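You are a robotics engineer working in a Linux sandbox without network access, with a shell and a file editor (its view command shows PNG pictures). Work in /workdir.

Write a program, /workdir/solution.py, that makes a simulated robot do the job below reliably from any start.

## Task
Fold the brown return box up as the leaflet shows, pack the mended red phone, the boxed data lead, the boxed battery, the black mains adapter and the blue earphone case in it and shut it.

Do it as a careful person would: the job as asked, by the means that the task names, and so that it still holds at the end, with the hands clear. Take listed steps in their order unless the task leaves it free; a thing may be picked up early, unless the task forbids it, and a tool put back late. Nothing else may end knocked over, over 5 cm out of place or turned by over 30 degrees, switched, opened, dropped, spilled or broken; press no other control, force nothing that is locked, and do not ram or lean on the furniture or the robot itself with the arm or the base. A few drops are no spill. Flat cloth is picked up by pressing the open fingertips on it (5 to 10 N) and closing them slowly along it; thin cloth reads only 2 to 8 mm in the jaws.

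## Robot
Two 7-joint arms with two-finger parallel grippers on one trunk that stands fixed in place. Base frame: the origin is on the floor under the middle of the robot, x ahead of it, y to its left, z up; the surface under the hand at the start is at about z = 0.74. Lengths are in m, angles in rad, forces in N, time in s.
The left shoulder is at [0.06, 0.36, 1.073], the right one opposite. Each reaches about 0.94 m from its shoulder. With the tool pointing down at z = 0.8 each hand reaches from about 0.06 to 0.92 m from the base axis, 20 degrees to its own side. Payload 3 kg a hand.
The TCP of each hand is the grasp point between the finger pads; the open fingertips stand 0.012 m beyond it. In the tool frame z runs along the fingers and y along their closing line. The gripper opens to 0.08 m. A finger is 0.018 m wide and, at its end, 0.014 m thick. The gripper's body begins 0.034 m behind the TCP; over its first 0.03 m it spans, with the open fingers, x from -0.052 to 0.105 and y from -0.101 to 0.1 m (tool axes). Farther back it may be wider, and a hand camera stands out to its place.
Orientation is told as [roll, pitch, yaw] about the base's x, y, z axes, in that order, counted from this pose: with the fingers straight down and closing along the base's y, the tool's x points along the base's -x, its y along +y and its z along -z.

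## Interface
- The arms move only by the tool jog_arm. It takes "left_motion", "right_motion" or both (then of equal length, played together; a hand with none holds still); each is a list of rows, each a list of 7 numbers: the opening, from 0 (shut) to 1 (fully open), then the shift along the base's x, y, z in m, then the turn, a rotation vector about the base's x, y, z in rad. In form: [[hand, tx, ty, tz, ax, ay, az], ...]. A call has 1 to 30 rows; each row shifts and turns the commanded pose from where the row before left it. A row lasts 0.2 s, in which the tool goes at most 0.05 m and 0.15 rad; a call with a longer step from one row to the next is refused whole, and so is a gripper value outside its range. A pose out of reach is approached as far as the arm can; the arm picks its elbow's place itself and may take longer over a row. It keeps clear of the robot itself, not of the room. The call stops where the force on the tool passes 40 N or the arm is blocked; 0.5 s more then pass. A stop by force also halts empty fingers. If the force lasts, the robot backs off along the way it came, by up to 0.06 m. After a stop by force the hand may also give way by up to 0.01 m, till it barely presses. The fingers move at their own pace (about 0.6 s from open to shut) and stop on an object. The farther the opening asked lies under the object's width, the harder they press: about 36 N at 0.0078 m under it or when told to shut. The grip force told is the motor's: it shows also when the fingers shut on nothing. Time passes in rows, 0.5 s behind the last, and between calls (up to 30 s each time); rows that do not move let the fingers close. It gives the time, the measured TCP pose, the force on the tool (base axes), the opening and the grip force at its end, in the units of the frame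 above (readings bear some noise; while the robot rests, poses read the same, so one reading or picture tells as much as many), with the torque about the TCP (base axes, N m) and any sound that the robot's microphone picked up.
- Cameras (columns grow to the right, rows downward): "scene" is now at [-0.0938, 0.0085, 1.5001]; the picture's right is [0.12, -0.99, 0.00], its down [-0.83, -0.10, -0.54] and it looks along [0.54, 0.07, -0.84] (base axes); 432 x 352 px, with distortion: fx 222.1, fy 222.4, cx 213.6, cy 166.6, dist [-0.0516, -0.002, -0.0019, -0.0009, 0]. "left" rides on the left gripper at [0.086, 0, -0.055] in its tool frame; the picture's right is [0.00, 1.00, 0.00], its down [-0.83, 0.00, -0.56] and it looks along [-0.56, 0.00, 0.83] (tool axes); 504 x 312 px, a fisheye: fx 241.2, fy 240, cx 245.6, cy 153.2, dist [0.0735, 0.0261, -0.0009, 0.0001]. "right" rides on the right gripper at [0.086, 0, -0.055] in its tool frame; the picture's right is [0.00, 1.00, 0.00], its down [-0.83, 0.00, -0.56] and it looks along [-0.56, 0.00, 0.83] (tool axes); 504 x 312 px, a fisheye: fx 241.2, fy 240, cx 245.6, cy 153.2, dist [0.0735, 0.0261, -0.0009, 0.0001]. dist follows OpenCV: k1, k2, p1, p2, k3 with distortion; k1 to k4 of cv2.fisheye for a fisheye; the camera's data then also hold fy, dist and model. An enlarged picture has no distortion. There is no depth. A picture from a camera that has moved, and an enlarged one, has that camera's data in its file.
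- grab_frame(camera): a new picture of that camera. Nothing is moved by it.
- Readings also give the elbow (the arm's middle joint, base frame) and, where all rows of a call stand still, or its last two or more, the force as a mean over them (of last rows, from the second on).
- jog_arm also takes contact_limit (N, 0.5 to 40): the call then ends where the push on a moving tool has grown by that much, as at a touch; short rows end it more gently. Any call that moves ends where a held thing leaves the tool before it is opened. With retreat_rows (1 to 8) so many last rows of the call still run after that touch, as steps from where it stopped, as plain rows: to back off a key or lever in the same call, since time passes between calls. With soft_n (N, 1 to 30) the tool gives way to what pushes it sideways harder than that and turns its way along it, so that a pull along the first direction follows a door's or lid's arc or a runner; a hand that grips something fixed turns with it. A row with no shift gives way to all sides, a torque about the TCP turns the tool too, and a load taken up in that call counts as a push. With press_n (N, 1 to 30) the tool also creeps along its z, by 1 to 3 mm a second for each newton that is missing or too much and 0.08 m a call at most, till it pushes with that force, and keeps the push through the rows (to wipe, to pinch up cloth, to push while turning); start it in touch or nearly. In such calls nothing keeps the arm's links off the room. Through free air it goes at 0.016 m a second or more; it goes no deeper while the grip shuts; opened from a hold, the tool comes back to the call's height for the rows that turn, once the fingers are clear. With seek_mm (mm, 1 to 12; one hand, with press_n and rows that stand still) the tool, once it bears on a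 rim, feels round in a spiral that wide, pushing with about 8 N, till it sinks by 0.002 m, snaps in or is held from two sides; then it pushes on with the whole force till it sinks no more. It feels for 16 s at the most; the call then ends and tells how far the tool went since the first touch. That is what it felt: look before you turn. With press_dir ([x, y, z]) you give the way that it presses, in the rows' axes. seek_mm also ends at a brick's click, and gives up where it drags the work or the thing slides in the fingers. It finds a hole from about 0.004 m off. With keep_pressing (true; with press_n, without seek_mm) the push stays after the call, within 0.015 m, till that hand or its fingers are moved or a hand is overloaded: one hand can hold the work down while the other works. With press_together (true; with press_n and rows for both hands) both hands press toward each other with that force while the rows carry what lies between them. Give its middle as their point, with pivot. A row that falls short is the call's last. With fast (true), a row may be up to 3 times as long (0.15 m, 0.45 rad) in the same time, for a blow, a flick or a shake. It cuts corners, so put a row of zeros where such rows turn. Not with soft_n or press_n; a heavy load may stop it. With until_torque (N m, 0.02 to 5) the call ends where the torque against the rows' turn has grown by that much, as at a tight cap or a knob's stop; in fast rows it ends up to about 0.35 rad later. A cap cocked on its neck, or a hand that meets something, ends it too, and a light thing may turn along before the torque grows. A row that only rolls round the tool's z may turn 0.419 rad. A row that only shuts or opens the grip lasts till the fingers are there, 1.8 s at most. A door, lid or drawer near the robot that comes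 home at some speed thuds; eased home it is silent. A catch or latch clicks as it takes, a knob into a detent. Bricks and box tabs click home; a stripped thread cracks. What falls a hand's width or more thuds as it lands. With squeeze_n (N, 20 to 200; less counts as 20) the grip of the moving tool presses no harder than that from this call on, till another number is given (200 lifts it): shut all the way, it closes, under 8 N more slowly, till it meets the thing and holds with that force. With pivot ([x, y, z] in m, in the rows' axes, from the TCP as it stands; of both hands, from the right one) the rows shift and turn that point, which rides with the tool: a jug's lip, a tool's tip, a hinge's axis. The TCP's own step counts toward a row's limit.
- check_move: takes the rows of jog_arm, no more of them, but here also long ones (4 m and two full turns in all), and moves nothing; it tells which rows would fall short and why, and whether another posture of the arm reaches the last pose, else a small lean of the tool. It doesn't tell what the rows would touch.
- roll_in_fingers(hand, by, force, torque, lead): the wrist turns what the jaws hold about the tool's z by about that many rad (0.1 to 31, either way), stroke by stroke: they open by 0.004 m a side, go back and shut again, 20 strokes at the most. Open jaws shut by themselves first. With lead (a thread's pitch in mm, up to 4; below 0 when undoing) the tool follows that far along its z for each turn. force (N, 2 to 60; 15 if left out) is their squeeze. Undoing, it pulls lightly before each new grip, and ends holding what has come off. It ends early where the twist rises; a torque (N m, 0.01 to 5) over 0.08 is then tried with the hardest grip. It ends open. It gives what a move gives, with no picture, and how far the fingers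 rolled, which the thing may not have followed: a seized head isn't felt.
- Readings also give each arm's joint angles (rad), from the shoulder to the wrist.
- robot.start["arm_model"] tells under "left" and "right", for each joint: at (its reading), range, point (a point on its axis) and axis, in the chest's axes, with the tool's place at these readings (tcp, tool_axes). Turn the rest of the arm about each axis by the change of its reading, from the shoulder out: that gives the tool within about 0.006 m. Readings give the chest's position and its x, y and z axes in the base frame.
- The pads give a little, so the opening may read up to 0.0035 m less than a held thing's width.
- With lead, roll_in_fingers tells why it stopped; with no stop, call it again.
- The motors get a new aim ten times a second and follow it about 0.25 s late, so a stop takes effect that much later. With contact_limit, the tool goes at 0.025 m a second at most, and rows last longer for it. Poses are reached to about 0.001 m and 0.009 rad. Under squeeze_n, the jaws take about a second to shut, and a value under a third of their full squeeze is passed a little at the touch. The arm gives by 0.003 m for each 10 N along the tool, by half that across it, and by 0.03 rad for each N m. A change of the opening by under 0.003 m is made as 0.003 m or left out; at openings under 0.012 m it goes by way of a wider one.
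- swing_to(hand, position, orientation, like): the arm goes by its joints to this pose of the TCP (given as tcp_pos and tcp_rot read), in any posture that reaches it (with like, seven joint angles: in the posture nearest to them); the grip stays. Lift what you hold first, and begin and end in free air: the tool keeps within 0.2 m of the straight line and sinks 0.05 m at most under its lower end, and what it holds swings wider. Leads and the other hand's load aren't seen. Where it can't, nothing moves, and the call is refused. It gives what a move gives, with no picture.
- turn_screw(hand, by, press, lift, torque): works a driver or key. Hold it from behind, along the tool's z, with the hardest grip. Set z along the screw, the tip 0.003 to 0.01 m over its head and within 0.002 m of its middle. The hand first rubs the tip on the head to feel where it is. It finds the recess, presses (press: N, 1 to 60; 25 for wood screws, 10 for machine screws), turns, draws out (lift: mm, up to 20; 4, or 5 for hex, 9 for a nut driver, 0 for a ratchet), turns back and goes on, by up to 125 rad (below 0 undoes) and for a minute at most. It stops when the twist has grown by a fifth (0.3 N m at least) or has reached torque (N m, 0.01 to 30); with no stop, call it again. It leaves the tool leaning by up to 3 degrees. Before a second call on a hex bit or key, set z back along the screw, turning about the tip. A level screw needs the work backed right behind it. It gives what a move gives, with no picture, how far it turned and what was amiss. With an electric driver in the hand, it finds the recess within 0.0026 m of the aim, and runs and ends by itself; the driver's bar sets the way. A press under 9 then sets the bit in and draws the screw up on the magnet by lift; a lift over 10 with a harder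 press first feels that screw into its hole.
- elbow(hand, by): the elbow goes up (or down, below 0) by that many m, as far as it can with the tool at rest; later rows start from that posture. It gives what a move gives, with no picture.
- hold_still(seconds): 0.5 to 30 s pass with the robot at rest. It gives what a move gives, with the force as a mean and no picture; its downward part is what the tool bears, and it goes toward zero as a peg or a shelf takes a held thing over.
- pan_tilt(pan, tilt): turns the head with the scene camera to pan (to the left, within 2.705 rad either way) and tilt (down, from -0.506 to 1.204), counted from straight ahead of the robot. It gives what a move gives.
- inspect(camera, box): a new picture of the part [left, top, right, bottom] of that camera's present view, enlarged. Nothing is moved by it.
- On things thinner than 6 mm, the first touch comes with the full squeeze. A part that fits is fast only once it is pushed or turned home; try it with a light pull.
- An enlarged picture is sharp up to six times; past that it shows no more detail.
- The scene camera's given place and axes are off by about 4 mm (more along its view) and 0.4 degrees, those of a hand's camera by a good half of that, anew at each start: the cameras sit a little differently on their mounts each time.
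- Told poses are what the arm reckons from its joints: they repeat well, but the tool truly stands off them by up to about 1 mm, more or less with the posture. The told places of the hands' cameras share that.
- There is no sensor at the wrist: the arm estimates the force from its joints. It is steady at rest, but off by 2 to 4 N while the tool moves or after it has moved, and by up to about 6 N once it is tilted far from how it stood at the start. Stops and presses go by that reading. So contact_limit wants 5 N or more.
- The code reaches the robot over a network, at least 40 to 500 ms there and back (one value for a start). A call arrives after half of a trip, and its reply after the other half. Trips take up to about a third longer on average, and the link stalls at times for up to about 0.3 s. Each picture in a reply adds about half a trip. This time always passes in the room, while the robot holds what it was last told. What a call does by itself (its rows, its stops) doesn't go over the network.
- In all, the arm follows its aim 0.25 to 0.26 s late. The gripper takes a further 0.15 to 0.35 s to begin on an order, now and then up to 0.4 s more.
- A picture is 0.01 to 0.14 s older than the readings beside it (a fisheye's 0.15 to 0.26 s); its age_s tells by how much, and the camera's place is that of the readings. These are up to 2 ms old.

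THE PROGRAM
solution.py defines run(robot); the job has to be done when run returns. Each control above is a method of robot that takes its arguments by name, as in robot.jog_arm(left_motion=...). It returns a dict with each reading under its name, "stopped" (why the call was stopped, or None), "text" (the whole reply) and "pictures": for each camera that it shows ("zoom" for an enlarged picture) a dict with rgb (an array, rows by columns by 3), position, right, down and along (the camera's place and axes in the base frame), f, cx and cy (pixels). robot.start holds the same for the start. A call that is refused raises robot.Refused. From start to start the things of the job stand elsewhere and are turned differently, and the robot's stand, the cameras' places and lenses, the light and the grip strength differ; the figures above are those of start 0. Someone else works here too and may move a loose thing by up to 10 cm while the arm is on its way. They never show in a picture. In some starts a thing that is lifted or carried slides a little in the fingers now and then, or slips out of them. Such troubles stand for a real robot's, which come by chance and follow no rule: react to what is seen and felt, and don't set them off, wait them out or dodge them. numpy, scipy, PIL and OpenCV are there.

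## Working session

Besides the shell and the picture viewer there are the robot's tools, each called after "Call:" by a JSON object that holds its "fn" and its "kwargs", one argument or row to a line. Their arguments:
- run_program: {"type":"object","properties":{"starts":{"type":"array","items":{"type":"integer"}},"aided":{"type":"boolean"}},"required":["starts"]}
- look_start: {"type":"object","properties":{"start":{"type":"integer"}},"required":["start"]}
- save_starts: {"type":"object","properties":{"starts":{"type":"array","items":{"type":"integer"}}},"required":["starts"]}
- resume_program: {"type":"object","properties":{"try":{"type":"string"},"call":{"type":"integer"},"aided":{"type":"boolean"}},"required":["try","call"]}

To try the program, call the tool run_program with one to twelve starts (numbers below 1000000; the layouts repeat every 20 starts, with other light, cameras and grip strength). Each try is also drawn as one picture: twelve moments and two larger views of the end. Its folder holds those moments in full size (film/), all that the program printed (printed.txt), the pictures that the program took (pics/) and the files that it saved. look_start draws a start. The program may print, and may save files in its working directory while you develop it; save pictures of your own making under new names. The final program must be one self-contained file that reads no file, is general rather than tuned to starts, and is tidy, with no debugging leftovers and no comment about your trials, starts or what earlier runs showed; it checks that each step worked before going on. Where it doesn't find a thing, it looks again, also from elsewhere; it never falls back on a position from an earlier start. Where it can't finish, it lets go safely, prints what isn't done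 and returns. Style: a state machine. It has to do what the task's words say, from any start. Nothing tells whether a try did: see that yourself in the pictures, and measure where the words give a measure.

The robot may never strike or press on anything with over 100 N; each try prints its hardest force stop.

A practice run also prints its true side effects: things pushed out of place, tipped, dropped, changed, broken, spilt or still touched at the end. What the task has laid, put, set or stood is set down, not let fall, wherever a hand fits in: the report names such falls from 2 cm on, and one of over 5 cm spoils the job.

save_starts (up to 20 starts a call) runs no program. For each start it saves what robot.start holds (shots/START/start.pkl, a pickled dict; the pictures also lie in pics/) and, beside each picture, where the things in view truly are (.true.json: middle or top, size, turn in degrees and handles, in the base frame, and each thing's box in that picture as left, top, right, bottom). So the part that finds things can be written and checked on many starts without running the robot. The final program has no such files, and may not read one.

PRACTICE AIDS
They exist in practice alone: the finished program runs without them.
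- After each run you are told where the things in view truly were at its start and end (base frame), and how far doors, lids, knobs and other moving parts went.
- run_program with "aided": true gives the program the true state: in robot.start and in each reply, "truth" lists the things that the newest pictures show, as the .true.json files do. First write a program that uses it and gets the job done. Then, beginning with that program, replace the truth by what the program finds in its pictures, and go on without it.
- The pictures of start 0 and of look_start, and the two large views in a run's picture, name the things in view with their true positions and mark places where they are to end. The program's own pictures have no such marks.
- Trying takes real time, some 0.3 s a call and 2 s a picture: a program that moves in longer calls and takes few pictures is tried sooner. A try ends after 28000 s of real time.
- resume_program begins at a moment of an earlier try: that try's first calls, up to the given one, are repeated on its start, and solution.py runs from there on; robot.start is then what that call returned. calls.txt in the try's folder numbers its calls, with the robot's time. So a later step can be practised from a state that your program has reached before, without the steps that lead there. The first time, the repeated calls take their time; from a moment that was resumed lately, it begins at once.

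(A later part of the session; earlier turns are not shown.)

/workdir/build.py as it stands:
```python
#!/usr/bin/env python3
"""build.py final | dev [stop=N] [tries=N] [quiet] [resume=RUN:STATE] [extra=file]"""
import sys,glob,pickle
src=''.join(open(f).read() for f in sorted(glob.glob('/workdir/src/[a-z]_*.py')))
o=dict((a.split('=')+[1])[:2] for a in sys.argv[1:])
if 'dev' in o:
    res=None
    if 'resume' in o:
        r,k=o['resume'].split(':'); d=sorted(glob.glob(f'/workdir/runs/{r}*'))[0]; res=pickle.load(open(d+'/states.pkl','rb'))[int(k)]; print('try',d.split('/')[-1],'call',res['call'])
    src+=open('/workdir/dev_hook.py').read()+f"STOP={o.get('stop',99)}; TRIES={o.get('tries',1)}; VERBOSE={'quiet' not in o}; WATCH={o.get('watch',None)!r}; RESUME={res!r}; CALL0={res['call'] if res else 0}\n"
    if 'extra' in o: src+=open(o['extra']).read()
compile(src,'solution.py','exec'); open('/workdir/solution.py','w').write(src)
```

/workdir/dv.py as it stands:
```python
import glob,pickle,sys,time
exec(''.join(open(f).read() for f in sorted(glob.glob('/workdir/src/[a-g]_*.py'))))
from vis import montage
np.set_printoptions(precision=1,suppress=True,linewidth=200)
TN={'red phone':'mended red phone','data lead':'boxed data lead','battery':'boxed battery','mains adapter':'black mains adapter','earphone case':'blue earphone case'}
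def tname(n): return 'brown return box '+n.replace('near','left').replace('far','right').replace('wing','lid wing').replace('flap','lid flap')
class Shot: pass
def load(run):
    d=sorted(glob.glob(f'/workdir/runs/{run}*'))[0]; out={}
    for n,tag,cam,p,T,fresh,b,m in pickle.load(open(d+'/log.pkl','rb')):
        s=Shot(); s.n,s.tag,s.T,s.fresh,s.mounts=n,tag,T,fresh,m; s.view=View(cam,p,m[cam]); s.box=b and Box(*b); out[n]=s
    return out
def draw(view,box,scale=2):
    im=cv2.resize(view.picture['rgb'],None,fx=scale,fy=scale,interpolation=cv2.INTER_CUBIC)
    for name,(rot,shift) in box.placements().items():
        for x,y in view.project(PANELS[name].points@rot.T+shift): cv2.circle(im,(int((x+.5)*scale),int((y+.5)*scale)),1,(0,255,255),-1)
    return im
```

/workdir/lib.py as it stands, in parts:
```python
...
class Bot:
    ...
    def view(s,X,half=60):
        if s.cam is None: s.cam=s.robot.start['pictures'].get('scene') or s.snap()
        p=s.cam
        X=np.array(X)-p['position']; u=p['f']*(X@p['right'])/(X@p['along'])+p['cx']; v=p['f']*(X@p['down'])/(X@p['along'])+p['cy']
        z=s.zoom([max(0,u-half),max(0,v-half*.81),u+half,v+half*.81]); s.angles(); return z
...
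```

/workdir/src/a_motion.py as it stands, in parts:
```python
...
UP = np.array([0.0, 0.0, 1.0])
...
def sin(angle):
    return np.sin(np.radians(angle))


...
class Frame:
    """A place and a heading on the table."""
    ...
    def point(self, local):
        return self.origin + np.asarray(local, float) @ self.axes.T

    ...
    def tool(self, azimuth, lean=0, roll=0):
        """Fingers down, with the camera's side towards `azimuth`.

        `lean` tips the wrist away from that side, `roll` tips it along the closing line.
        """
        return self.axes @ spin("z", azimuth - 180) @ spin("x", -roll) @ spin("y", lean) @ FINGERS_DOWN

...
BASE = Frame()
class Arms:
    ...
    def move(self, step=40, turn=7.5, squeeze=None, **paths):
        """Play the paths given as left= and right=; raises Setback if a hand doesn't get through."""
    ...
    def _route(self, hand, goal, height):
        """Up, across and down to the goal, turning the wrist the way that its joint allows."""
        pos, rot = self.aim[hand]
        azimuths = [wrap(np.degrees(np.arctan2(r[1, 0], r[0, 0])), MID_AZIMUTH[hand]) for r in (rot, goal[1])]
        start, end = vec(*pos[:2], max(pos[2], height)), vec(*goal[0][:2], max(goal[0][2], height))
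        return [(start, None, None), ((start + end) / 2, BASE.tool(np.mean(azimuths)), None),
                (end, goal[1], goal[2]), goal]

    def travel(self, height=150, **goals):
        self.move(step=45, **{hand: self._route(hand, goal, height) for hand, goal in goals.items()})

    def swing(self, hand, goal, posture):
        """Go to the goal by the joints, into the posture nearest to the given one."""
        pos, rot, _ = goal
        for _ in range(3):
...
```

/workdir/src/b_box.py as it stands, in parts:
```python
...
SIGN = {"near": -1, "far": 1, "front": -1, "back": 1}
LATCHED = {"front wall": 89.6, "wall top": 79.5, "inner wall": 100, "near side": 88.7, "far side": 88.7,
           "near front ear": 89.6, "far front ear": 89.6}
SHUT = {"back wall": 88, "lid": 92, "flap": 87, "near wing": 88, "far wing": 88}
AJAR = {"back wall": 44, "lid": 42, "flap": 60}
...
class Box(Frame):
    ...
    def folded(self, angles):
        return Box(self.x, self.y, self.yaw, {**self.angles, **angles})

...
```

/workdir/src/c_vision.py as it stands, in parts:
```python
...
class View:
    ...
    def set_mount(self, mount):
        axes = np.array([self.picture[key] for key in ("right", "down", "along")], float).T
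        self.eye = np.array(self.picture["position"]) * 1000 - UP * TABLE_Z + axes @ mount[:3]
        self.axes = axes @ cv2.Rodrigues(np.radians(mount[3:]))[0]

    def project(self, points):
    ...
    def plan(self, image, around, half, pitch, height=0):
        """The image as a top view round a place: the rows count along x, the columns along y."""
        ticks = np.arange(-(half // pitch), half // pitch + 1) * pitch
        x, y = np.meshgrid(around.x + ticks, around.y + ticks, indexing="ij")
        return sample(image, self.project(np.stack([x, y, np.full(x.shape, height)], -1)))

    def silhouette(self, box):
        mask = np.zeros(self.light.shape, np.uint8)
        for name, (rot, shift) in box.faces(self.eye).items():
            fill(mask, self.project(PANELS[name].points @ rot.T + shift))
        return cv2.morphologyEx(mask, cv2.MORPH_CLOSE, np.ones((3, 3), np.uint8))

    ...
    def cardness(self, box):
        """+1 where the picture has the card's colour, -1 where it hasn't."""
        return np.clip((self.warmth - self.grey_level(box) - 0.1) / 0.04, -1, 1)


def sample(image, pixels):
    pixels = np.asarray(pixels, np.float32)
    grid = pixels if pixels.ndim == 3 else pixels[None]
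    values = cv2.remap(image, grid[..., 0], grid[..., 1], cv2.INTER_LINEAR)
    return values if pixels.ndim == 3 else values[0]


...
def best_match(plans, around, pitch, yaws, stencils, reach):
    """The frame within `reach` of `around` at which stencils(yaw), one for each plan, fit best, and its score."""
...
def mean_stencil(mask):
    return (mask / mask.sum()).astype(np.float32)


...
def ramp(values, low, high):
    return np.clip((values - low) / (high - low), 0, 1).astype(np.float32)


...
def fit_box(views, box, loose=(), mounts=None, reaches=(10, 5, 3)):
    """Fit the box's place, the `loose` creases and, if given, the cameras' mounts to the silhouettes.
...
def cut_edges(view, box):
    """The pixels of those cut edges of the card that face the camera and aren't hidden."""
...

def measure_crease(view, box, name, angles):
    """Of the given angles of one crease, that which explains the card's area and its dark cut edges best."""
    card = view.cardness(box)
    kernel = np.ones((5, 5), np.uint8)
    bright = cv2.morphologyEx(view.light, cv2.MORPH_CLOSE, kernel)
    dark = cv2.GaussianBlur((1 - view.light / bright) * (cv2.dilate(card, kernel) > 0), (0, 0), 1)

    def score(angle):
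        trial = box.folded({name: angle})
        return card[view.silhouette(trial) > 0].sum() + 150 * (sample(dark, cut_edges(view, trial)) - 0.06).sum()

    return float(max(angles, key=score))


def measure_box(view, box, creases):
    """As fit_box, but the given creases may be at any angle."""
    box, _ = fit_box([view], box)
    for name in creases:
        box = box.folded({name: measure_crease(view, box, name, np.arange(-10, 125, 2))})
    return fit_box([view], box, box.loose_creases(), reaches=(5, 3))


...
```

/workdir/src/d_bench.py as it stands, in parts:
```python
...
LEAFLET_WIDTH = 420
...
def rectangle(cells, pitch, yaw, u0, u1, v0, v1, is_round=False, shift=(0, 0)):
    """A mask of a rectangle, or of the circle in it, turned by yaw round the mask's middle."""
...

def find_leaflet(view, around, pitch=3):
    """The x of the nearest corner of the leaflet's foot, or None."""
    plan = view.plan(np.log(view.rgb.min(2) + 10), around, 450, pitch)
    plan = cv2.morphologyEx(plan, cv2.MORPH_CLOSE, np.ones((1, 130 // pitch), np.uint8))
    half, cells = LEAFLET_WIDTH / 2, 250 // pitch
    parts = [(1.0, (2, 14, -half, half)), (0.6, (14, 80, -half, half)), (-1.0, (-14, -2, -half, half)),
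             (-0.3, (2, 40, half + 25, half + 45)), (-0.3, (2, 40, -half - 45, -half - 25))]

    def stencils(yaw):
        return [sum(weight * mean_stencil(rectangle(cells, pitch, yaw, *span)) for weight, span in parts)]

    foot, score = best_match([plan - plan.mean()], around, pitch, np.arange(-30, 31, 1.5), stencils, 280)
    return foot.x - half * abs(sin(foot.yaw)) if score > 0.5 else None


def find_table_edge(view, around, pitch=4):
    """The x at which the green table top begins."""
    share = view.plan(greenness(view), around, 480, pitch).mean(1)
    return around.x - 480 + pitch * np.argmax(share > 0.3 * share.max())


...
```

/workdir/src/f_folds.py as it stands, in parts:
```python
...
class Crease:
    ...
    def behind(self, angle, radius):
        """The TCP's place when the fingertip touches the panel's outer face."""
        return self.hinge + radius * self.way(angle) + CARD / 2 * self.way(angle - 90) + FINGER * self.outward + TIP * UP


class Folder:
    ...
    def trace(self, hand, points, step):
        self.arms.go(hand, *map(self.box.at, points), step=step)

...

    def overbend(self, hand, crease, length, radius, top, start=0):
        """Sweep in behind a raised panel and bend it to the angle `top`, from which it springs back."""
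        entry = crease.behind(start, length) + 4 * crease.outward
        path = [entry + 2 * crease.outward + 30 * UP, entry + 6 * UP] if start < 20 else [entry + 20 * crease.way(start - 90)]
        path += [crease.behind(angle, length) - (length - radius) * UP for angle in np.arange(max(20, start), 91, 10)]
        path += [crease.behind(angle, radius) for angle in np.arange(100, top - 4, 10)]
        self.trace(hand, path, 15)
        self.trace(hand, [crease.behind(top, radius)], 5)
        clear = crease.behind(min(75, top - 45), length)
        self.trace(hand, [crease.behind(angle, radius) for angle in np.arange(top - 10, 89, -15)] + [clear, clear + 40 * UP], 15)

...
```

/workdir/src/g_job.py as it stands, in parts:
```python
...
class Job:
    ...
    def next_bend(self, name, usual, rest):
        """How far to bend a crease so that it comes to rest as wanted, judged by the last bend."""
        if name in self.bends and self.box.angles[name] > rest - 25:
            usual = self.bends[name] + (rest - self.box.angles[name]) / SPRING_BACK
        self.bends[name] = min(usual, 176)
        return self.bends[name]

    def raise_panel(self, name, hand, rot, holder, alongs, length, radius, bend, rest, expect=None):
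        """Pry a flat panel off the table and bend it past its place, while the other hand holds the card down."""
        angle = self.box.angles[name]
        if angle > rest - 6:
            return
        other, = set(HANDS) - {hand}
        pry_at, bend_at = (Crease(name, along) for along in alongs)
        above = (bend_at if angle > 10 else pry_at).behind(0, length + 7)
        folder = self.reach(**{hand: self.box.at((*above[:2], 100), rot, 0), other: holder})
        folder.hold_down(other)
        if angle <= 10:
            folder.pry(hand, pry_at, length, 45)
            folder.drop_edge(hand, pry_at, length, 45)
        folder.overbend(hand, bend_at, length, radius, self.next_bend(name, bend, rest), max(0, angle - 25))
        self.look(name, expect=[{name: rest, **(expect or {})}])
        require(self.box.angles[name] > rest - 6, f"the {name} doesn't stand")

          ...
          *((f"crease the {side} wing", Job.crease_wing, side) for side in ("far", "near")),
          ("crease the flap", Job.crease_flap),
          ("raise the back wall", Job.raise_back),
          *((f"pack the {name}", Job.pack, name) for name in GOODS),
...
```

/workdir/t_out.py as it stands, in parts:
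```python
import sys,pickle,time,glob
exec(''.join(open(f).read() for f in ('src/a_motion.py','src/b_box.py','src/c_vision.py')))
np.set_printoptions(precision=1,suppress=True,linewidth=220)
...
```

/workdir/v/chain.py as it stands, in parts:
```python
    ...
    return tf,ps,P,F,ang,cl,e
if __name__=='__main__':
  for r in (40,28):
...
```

View /workdir/v/a.png

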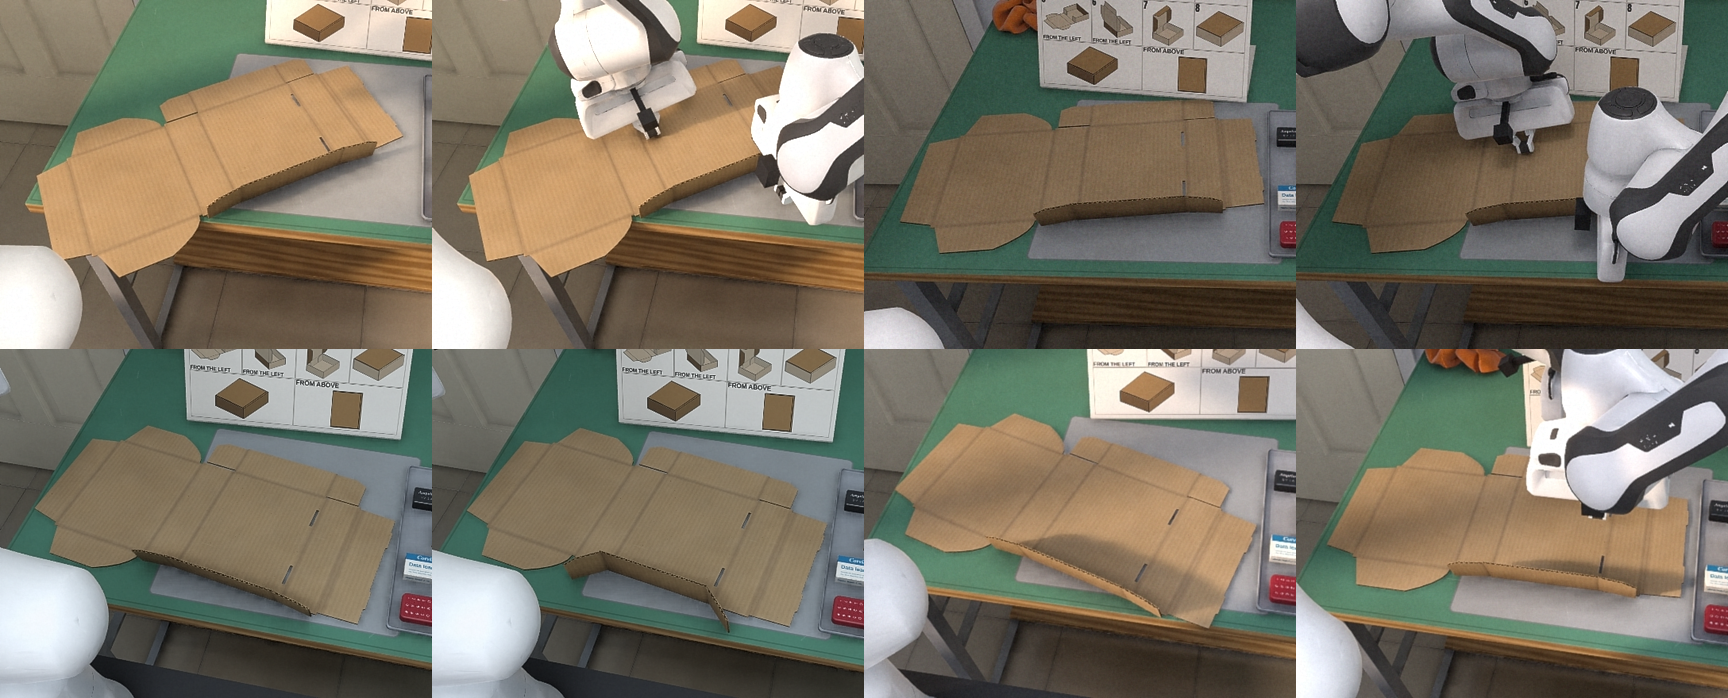

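```bash
cd /workdir; ./py <<'E'
ims=[];pl=[]
for st in (7,18,9,12):
    S=load(f'068_start{st}'); ks=sorted(S); 
    s=[S[k] for k in ks if S[k].view.camera=='scene'][1]; m=S[ks[-1]].mounts['scene']; v=s.view; v.set_mount(m); b=S[ks[-1]].box
    t=S[ks[-1]].T.get('box leaflet'); print(st,ks[:8],t and {k:t[k] for k in t if k!='box'})
    ims.append(v.picture['rgb'])
    p=v.plan(v.rgb,Frame(b.x+200,b.y),450,2.083)[::-1,::-1][:432,:432]; pl.append(p.astype(np.uint8))
im=np.vstack([np.hstack(ims),np.hstack(pl)]); cv2.imwrite('v/a.png',im[...,::-1])
E
```

```text
7 [3, 4, 5, 8, 11, 15, 18, 21] None
18 [3, 4, 5, 8, 11, 15, 18, 21] {'name': 'box leaflet', 'centre': [0.917, 0.22, 0.873], 'size': [0.42, 0.193, 0.265], 'yaw': -95.0, 'tilt': 0, 'foot_top_z': [0.74, 1.005]}
9 [3, 4, 5, 8, 11, 15, 18, 21] {'name': 'box leaflet', 'centre': [0.774, 0.215, 0.873], 'size': [0.42, 0.193, 0.265], 'yaw': -86.0, 'tilt': 0, 'foot_top_z': [0.74, 1.005]}
12 [5, 6, 7, 10, 13, 17, 20, 23] {'name': 'box leaflet', 'centre': [0.838, 0.072, 0.873], 'size': [0.42, 0.193, 0.265], 'yaw': -81.0, 'tilt': 0, 'foot_top_z': [0.74, 1.005]}
```

View /workdir/v/a.png

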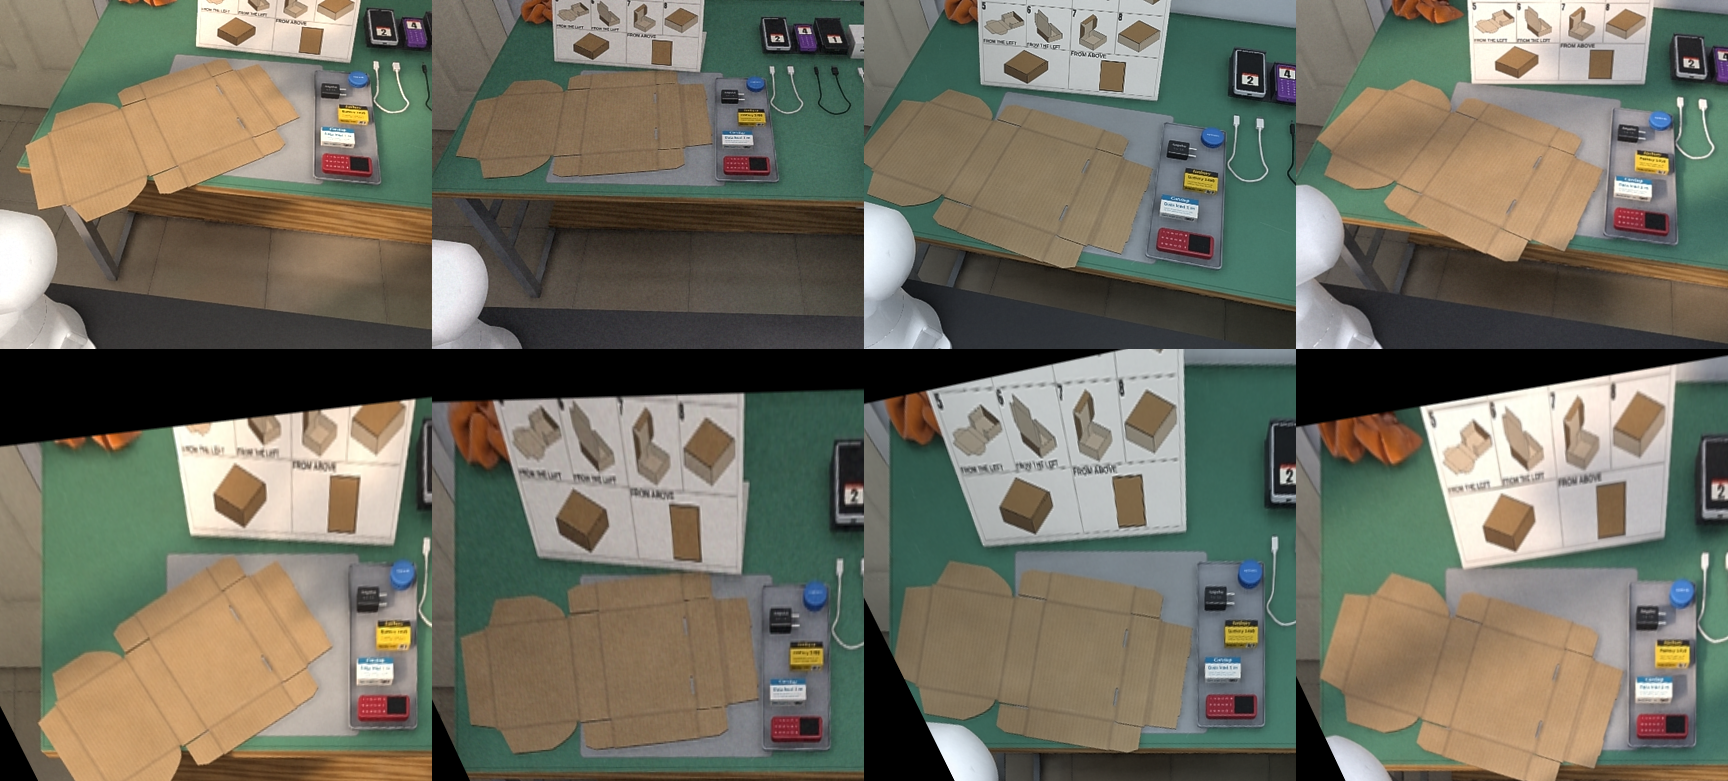

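```bash
cd /workdir; python3 - <<'E'
p='src/d_bench.py'; s=open(p).read()
old=s[s.index("def find_leaflet"):s.index("def find_table_edge")]
new='''def find_leaflet(view, around, pitch=3):
    """The x of the nearest corner of the leaflet's foot, or None."""
    plan = view.plan(view.rgb.min(2), around, 450, pitch)
    plan = cv2.morphologyEx(ramp(plan / np.percentile(plan, 98), 0.45, 0.85), cv2.MORPH_CLOSE, np.ones((1, 130 // pitch)))
    half, cells = LEAFLET_WIDTH / 2, 260 // pitch
    parts = [(0.5, (2, 14, -half, half)), (0.9, (14, 110, -half, half)),
             (-0.5, (-14, -2, -half, half)), (-0.5, (-70, -14, -half, half)),
             (-0.2, (2, 40, half + 20, half + 40)), (-0.2, (2, 40, -half - 40, -half - 20))]

    def stencils(yaw):
        return [sum(weight * mean_stencil(rectangle(cells, pitch, yaw, *span)) for weight, span in parts)]

    foot, score = best_match([plan], around, pitch, np.arange(-30, 31, 1.5), stencils, 280)
    print(foot.origin,foot.yaw,score)
    return foot.x - half * abs(sin(foot.yaw)) if score > 0.5 else None


'''
s=s.replace(old,new); open(p,'w').write(s)
E
./py <<'E'
for r in ('068_start7','068_start18','068_start9','068_start12','051_start0','050_start2','050_start7'):
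    S=load(r); ks=sorted(S); 
    s=[S[k] for k in ks if S[k].view.camera=='scene'][1]; m=S[ks[-1]].mounts['scene']; v=s.view; v.set_mount(m); b=[S[k].box for k in ks if S[k].box]
    if not b: continue
    b=b[0]; t=S[ks[-1]].T.get('box leaflet')
    print(r,find_leaflet(v,Frame(b.x+200,b.y)),t and (t['centre'],t['yaw']))
for r,n in (('068_start7',47),('068_start18',47),('068_start9',46),('068_start12',50)):
    S=load(r); s=S[n]; view=s.view
    box=s.box.folded({'near side':76,'near front ear':-10,'near back ear':-10}); box,_=fit_box([view],box)
    card = view.cardness(box); kernel = np.ones((5, 5), np.uint8)
    bright = cv2.morphologyEx(view.light, cv2.MORPH_CLOSE, kernel)
    dark = cv2.GaussianBlur((1 - view.light / bright) * (cv2.dilate(card, kernel) > 0), (0, 0), 1)
    A=np.arange(40,100,4); a=[];d=[]
    for x in A:
        t=box.folded({'near side':x}); a.append(card[view.silhouette(t)>0].sum()); d.append(150*(sample(dark,cut_edges(view,t))-0.06).sum())
    print(r); print(A); print((np.array(a)-max(a)).astype(int)); print((np.array(d)-max(d)).astype(int))
E
```

```text
[839.9  44.6   0. ] -1.5 1.1478354
068_start7 834.3547999241831 None
[830.  242.9   0. ] -4.5 1.2635258
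068_start18 813.5426392113376 ([0.917, 0.22, 0.873], -95.0)
[683.7 211.8   0. ] 4.5 1.2297038
068_start9 667.1826100635719 ([0.774, 0.215, 0.873], -86.0)
[739.7  60.2   0. ] 9.0 1.1311601
068_start12 706.872351420502 ([0.838, 0.072, 0.873], -81.0)
[696.3  78.3   0. ] 1.5 1.2931721
051_start0 690.7587667533885 ([0.789, 0.08, 0.873], -89.0)Traceback (most recent call last):
  File "/workdir/_t.py", line 3, in <module>
    S=load(r); ks=sorted(S);
  File "/workdir/dv.py", line 10, in load
    for n,tag,cam,p,T,fresh,b,m in pickle.load(open(d+'/log.pkl','rb')):
        ^^^^^^^^^^^^^^^^^^^^^^^
ValueError: not enough values to unpack (expected 8, got 4)
```

```bash
cd /workdir; sed -i '/print(foot.origin/d' src/d_bench.py; ./py <<'E'
ims=[]
for r,n in (('068_start7',47),('068_start18',47),('068_start9',46),('068_start12',50)):
    S=load(r); s=S[n]; view=s.view
    box=s.box.folded({'near side':76,'near front ear':-10,'near back ear':-10}); box,_=fit_box([view],box)
    card = view.cardness(box); kernel = np.ones((5, 5), np.uint8)
    bright = cv2.morphologyEx(view.light, cv2.MORPH_CLOSE, kernel)
    dark = cv2.GaussianBlur((1 - view.light / bright) * (cv2.dilate(card, kernel) > 0), (0, 0), 1)
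    A=np.arange(40,100,4); a=[];d=[]
    for x in A:
        t=box.folded({'near side':x}); a.append(card[view.silhouette(t)>0].sum()); d.append(150*(sample(dark,cut_edges(view,t))-0.06).sum())
    print(r); print(A); print((np.array(a)-max(a)).astype(int)); print((np.array(d)-max(d)).astype(int))
    c=view.project(box.point((-120,0,30))).astype(int); im=view.picture['rgb'].copy(); 
    im=cv2.resize(im,None,fx=3,fy=3,interpolation=cv2.INTER_CUBIC)
    for x,y in cut_edges(view,box): cv2.circle(im,(int(3*x+1.5),int(3*y+1.5)),1,(0,255,255),-1)
    ims.append(im[3*c[1]-150:3*c[1]+150,3*c[0]-400:3*c[0]+400])
im=np.vstack([np.hstack(ims[:2]),np.hstack(ims[2:])]); cv2.imwrite('v/a.png',im[...,::-1])
E
```

```text
068_start7
[40 44 48 52 56 60 64 68 72 76 80 84 88 92 96]
[-1520 -1099  -640  -215  -237  -223  -192  -165  -131  -102   -85   -68   -35   -21     0]
[-837 -836 -821 -358    0 -654 -787 -786 -565 -232 -617 -658 -690 -697 -681]
068_start18
[40 44 48 52 56 60 64 68 72 76 80 84 88 92 96]
[-1283  -791  -299  -265  -230  -206  -177  -150  -122   -94   -66   -46   -25    -6     0]
[-1255 -1251 -1047     0  -657 -1066 -1176 -1177  -674  -456 -1056 -1111 -1092 -1069 -1077]
068_start9
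[40 44 48 52 56 60 64 68 72 76 80 84 88 92 96]
[-2809 -2345 -1859 -1377  -866  -391  -218  -197  -132  -118   -82   -71   -48   -24     0]
[-1048 -1048 -1048 -1045 -1024  -827     0  -552  -630  -148  -648 -1026 -1121 -1091  -948]
068_start12
[40 44 48 52 56 60 64 68 72 76 80 84 88 92 96]
[-2108 -1826 -1509 -1132  -737  -318  -286  -147   -70   -39   -17   -13     0     0    -6]
[-678 -660 -668 -712 -685 -417 -326 -572 -589    0  -49 -293 -490 -527 -510]
```

View /workdir/v/a.png

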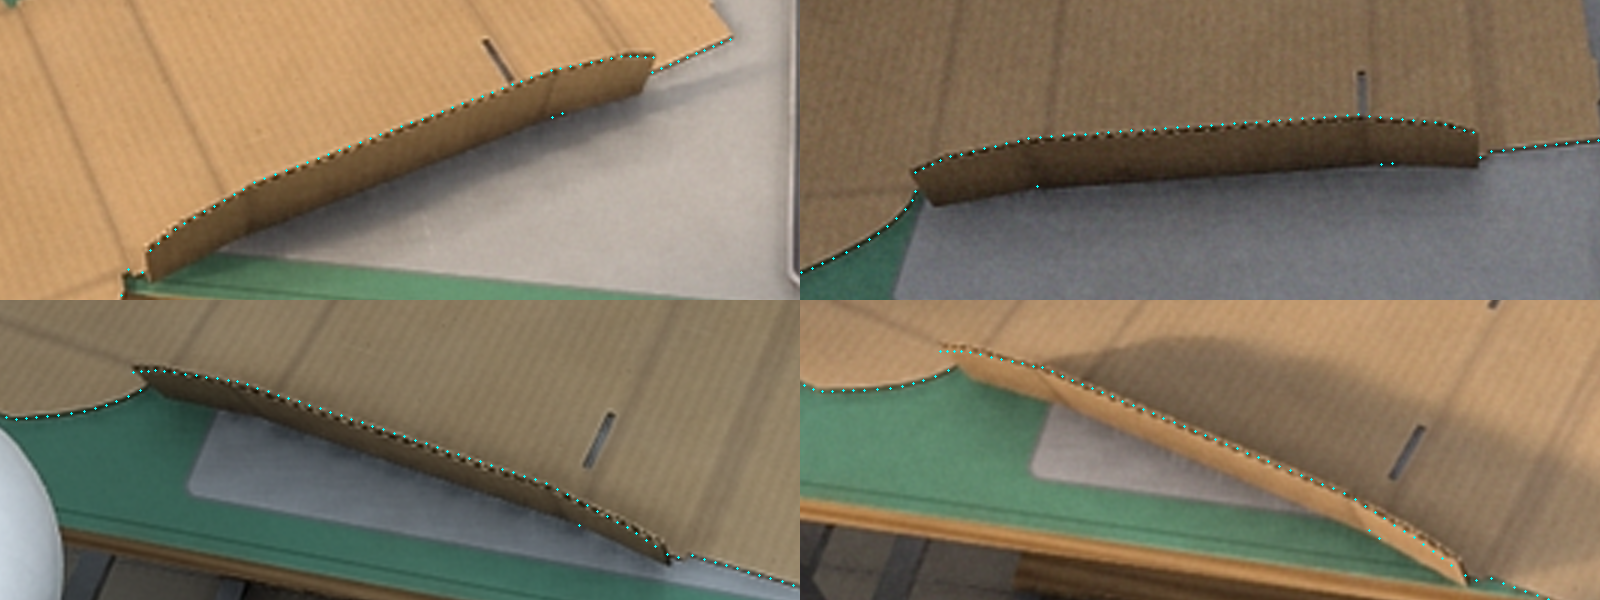

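```bash
cd /workdir; cat > t_crease.py <<'E'
from dv import *
import re,sys
TAG={'raise the near side':('near side',76),'raise the far side':('far side',76),'crease the far wing':('far wing',87),'crease the near wing':('near wing',87),'crease the flap':('flap',60),'raise the back wall':('back wall',23)}
for s in('near','far'):
    for e in('front','back'): TAG[f'turn in the {s} {e} ear']=(f'{s} {e} ear',87)
def cases(runs):
    for d in runs:
        try: S=load(d.split('/')[-1]); st=pickle.load(open(d+'/states.pkl','rb'))
        except Exception as e: continue
        tr=open(d+'/trace.txt').read()
        looks=[int(n) for n in re.findall(r'look@(\d+)',tr)]
        by={}
        for n in looks:
            if n in S and S[n].tag in TAG: by.setdefault(S[n].tag,[]).append(n)
        for tag,ns in by.items():
            name,rest=TAG[tag]; fail=re.findall(r'!! \d+ '+tag+r' @(\d+)',tr)
            n=int(fail[0]) if fail else ns[-1]
            if n not in ns: continue
            s=S[n]; ex={name:rest}
            if 'side' in name: ex.update({name.replace('side',e+' ear'):-10 for e in('front','back')})
            if name=='back wall': ex.update({'lid':8,'flap':40})
            box,_=fit_box([s.view],s.box.folded(ex)); t=s.T.get(tname(name)) if tname(name) in s.fresh else None
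            yield d.split('/')[-1],n,name,s.view,box,t and t['now']
if __name__=='__main__':
    for r,n,name,view,box,t in cases(sorted(sum((glob.glob(f'runs/{a}*') for a in sys.argv[1:]),[]))):
        card = view.cardness(box)
        tex=np.sqrt(np.maximum(cv2.cornerMinEigenVal(np.log(view.light+30),3),0)); tex=cv2.GaussianBlur(tex*(cv2.dilate(card,np.ones((5,5),np.uint8))>0),(0,0),0.7)
        base=np.median(tex[view.silhouette(box)>0]); ref=np.median(sample(tex,cut_edges(view,box)))
        A=np.arange(-10,125,2); a=[];d=[]
        for x in A:
            tr=box.folded({name:x}); a.append(card[view.silhouette(tr)>0].sum()); d.append((np.minimum(sample(tex,cut_edges(view,tr))/ref,1.5)-0.5).sum())
        a=np.array(a);d=np.array(d); out=[]
        for w in (15,30,60):
            s=a+w*d; i=s.argmax(); far=np.abs(A-A[i])>9; out.append(f'{A[i]}({(s[i]-s[far].max()):.0f}@{A[far][s[far].argmax()]})')
        print(r,n,name,t,f'base {base*1e3:.1f} ref {ref*1e3:.1f}',*out)
E
python3 t_crease.py 05 061 062 068
```

```text
051_start0 47 near side None base 14.2 ref 142.9 76(930@86) 76(1913@86) 76(3881@86)
053_start0 86 far side None base 14.7 ref 142.5 74(565@8) 74(854@8) 76(1450@8)
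053_start0 106 far back ear None base 14.7 ref 136.4 86(246@76) 86(433@76) 86(735@104)
053_start0 126 far front ear None base 14.8 ref 150.3 90(209@100) 90(418@100) 90(836@100)
053_start0 156 near back ear None base 15.6 ref 133.6 84(138@94) 84(276@94) 84(551@94)
053_start0 178 near front ear None base 15.6 ref 137.8 88(132@98) 88(265@98) 88(529@98)
058_start0 294 far wing None base 15.4 ref 200.5 86(416@-6) 86(659@-6) 86(1144@-6)
061_start0 334 near wing None base 16.9 ref 225.3 84(400@54) 84(798@54) 84(1595@54)
061_start0 360 flap 60.2 base 17.3 ref 261.6 58(639@48) 58(667@42) 58(621@42)
062_start0 385 back wall None base 17.1 ref 230.7 24(5474@14) 24(6236@14) 24(7760@14)
068_start12 50 near side None base 12.8 ref 59.2 76(641@86) 76(1315@86) 76(2664@86)
068_start18 47 near side 75.0 base 21.0 ref 86.1 74(733@124) 74(1451@52) 74(2739@52)
068_start7 47 near side None base 11.7 ref 97.8 76(830@98) 76(1635@54) 76(3184@54)
068_start9 46 near side None base 10.6 ref 81.0 76(853@66) 74(1669@64) 74(3249@64)
```

```bash
cd /workdir; python3 - <<'E'
p='src/c_vision.py'; s=open(p).read()
old=s[s.index("def measure_crease"):s.index("def measure_box")]
new='''def measure_crease(view, box, name, angles):
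    """Of the given angles of one crease, that which explains the card's area and its corrugated cut edges best."""
    card = view.cardness(box)
    ripple = np.sqrt(np.maximum(cv2.cornerMinEigenVal(np.log(view.light + 30), 3), 0))
    ripple = cv2.GaussianBlur(ripple * (cv2.dilate(card, np.ones((5, 5))) > 0), (0, 0), 0.7)
    ripple = np.minimum(ripple / (np.median(sample(ripple, cut_edges(view, box))) + 0.01), 1.5)

    def score(angle):
        trial = box.folded({name: angle})
        return card[view.silhouette(trial) > 0].sum() + 30 * (sample(ripple, cut_edges(view, trial)) - 0.45).sum()

    return float(max(angles, key=score))


'''
s=s.replace(old,new); open(p,'w').write(s)
p='src/a_motion.py'; s=open(p).read()
s=s.replace('''        """Up, across and down to the goal, turning the wrist the way that its joint allows."""''','''        """Up and across to above the goal, turning the wrist the way that its joint allows."""''')
s=s.replace('''        return [(start, None, None), ((start + end) / 2, BASE.tool(np.mean(azimuths)), None),
                (end, goal[1], goal[2]), goal]
''','''        return [(start, None, None), ((start + end) / 2, BASE.tool(np.mean(azimuths)), None), (end, goal[1], goal[2])]
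''')
s=s.replace('''for hand, goal in goals.items()})

    def swing''','''for hand, goal in goals.items()})
        if any(goal[0][2] < height for goal in goals.values()):
            self.move(step=20, **{hand: [goal] for hand, goal in goals.items()})

    def swing''')
open(p,'w').write(s)
p='src/f_folds.py'; s=open(p).read()
old=s[s.index("    def overbend("):s.index("        path += [crease.behind(angle, radius) for angle in np.arange(100")]
new='''    def overbend(self, hand, crease, length, radius, top, stands):
        """Sweep in behind a raised panel and bend it to the angle `top`, from which it springs back."""
        entry = crease.behind(0, length) + 4 * crease.outward + (26 if stands else 6) * UP
        path = [entry + 2 * crease.outward + 24 * UP, entry]
        path += [crease.behind(angle, length) - (length - radius) * UP for angle in range(50 if stands else 20, 91, 10)]
'''
s=s.replace(old,new); open(p,'w').write(s)
p='src/g_job.py'; s=open(p).read()
s=s.replace("self.next_bend(name, bend, rest), max(0, angle - 25))","self.next_bend(name, bend, rest), angle > 45)")
open(p,'w').write(s)
E
./build.py dev tries=2 quiet
```

```text
(no output)
```

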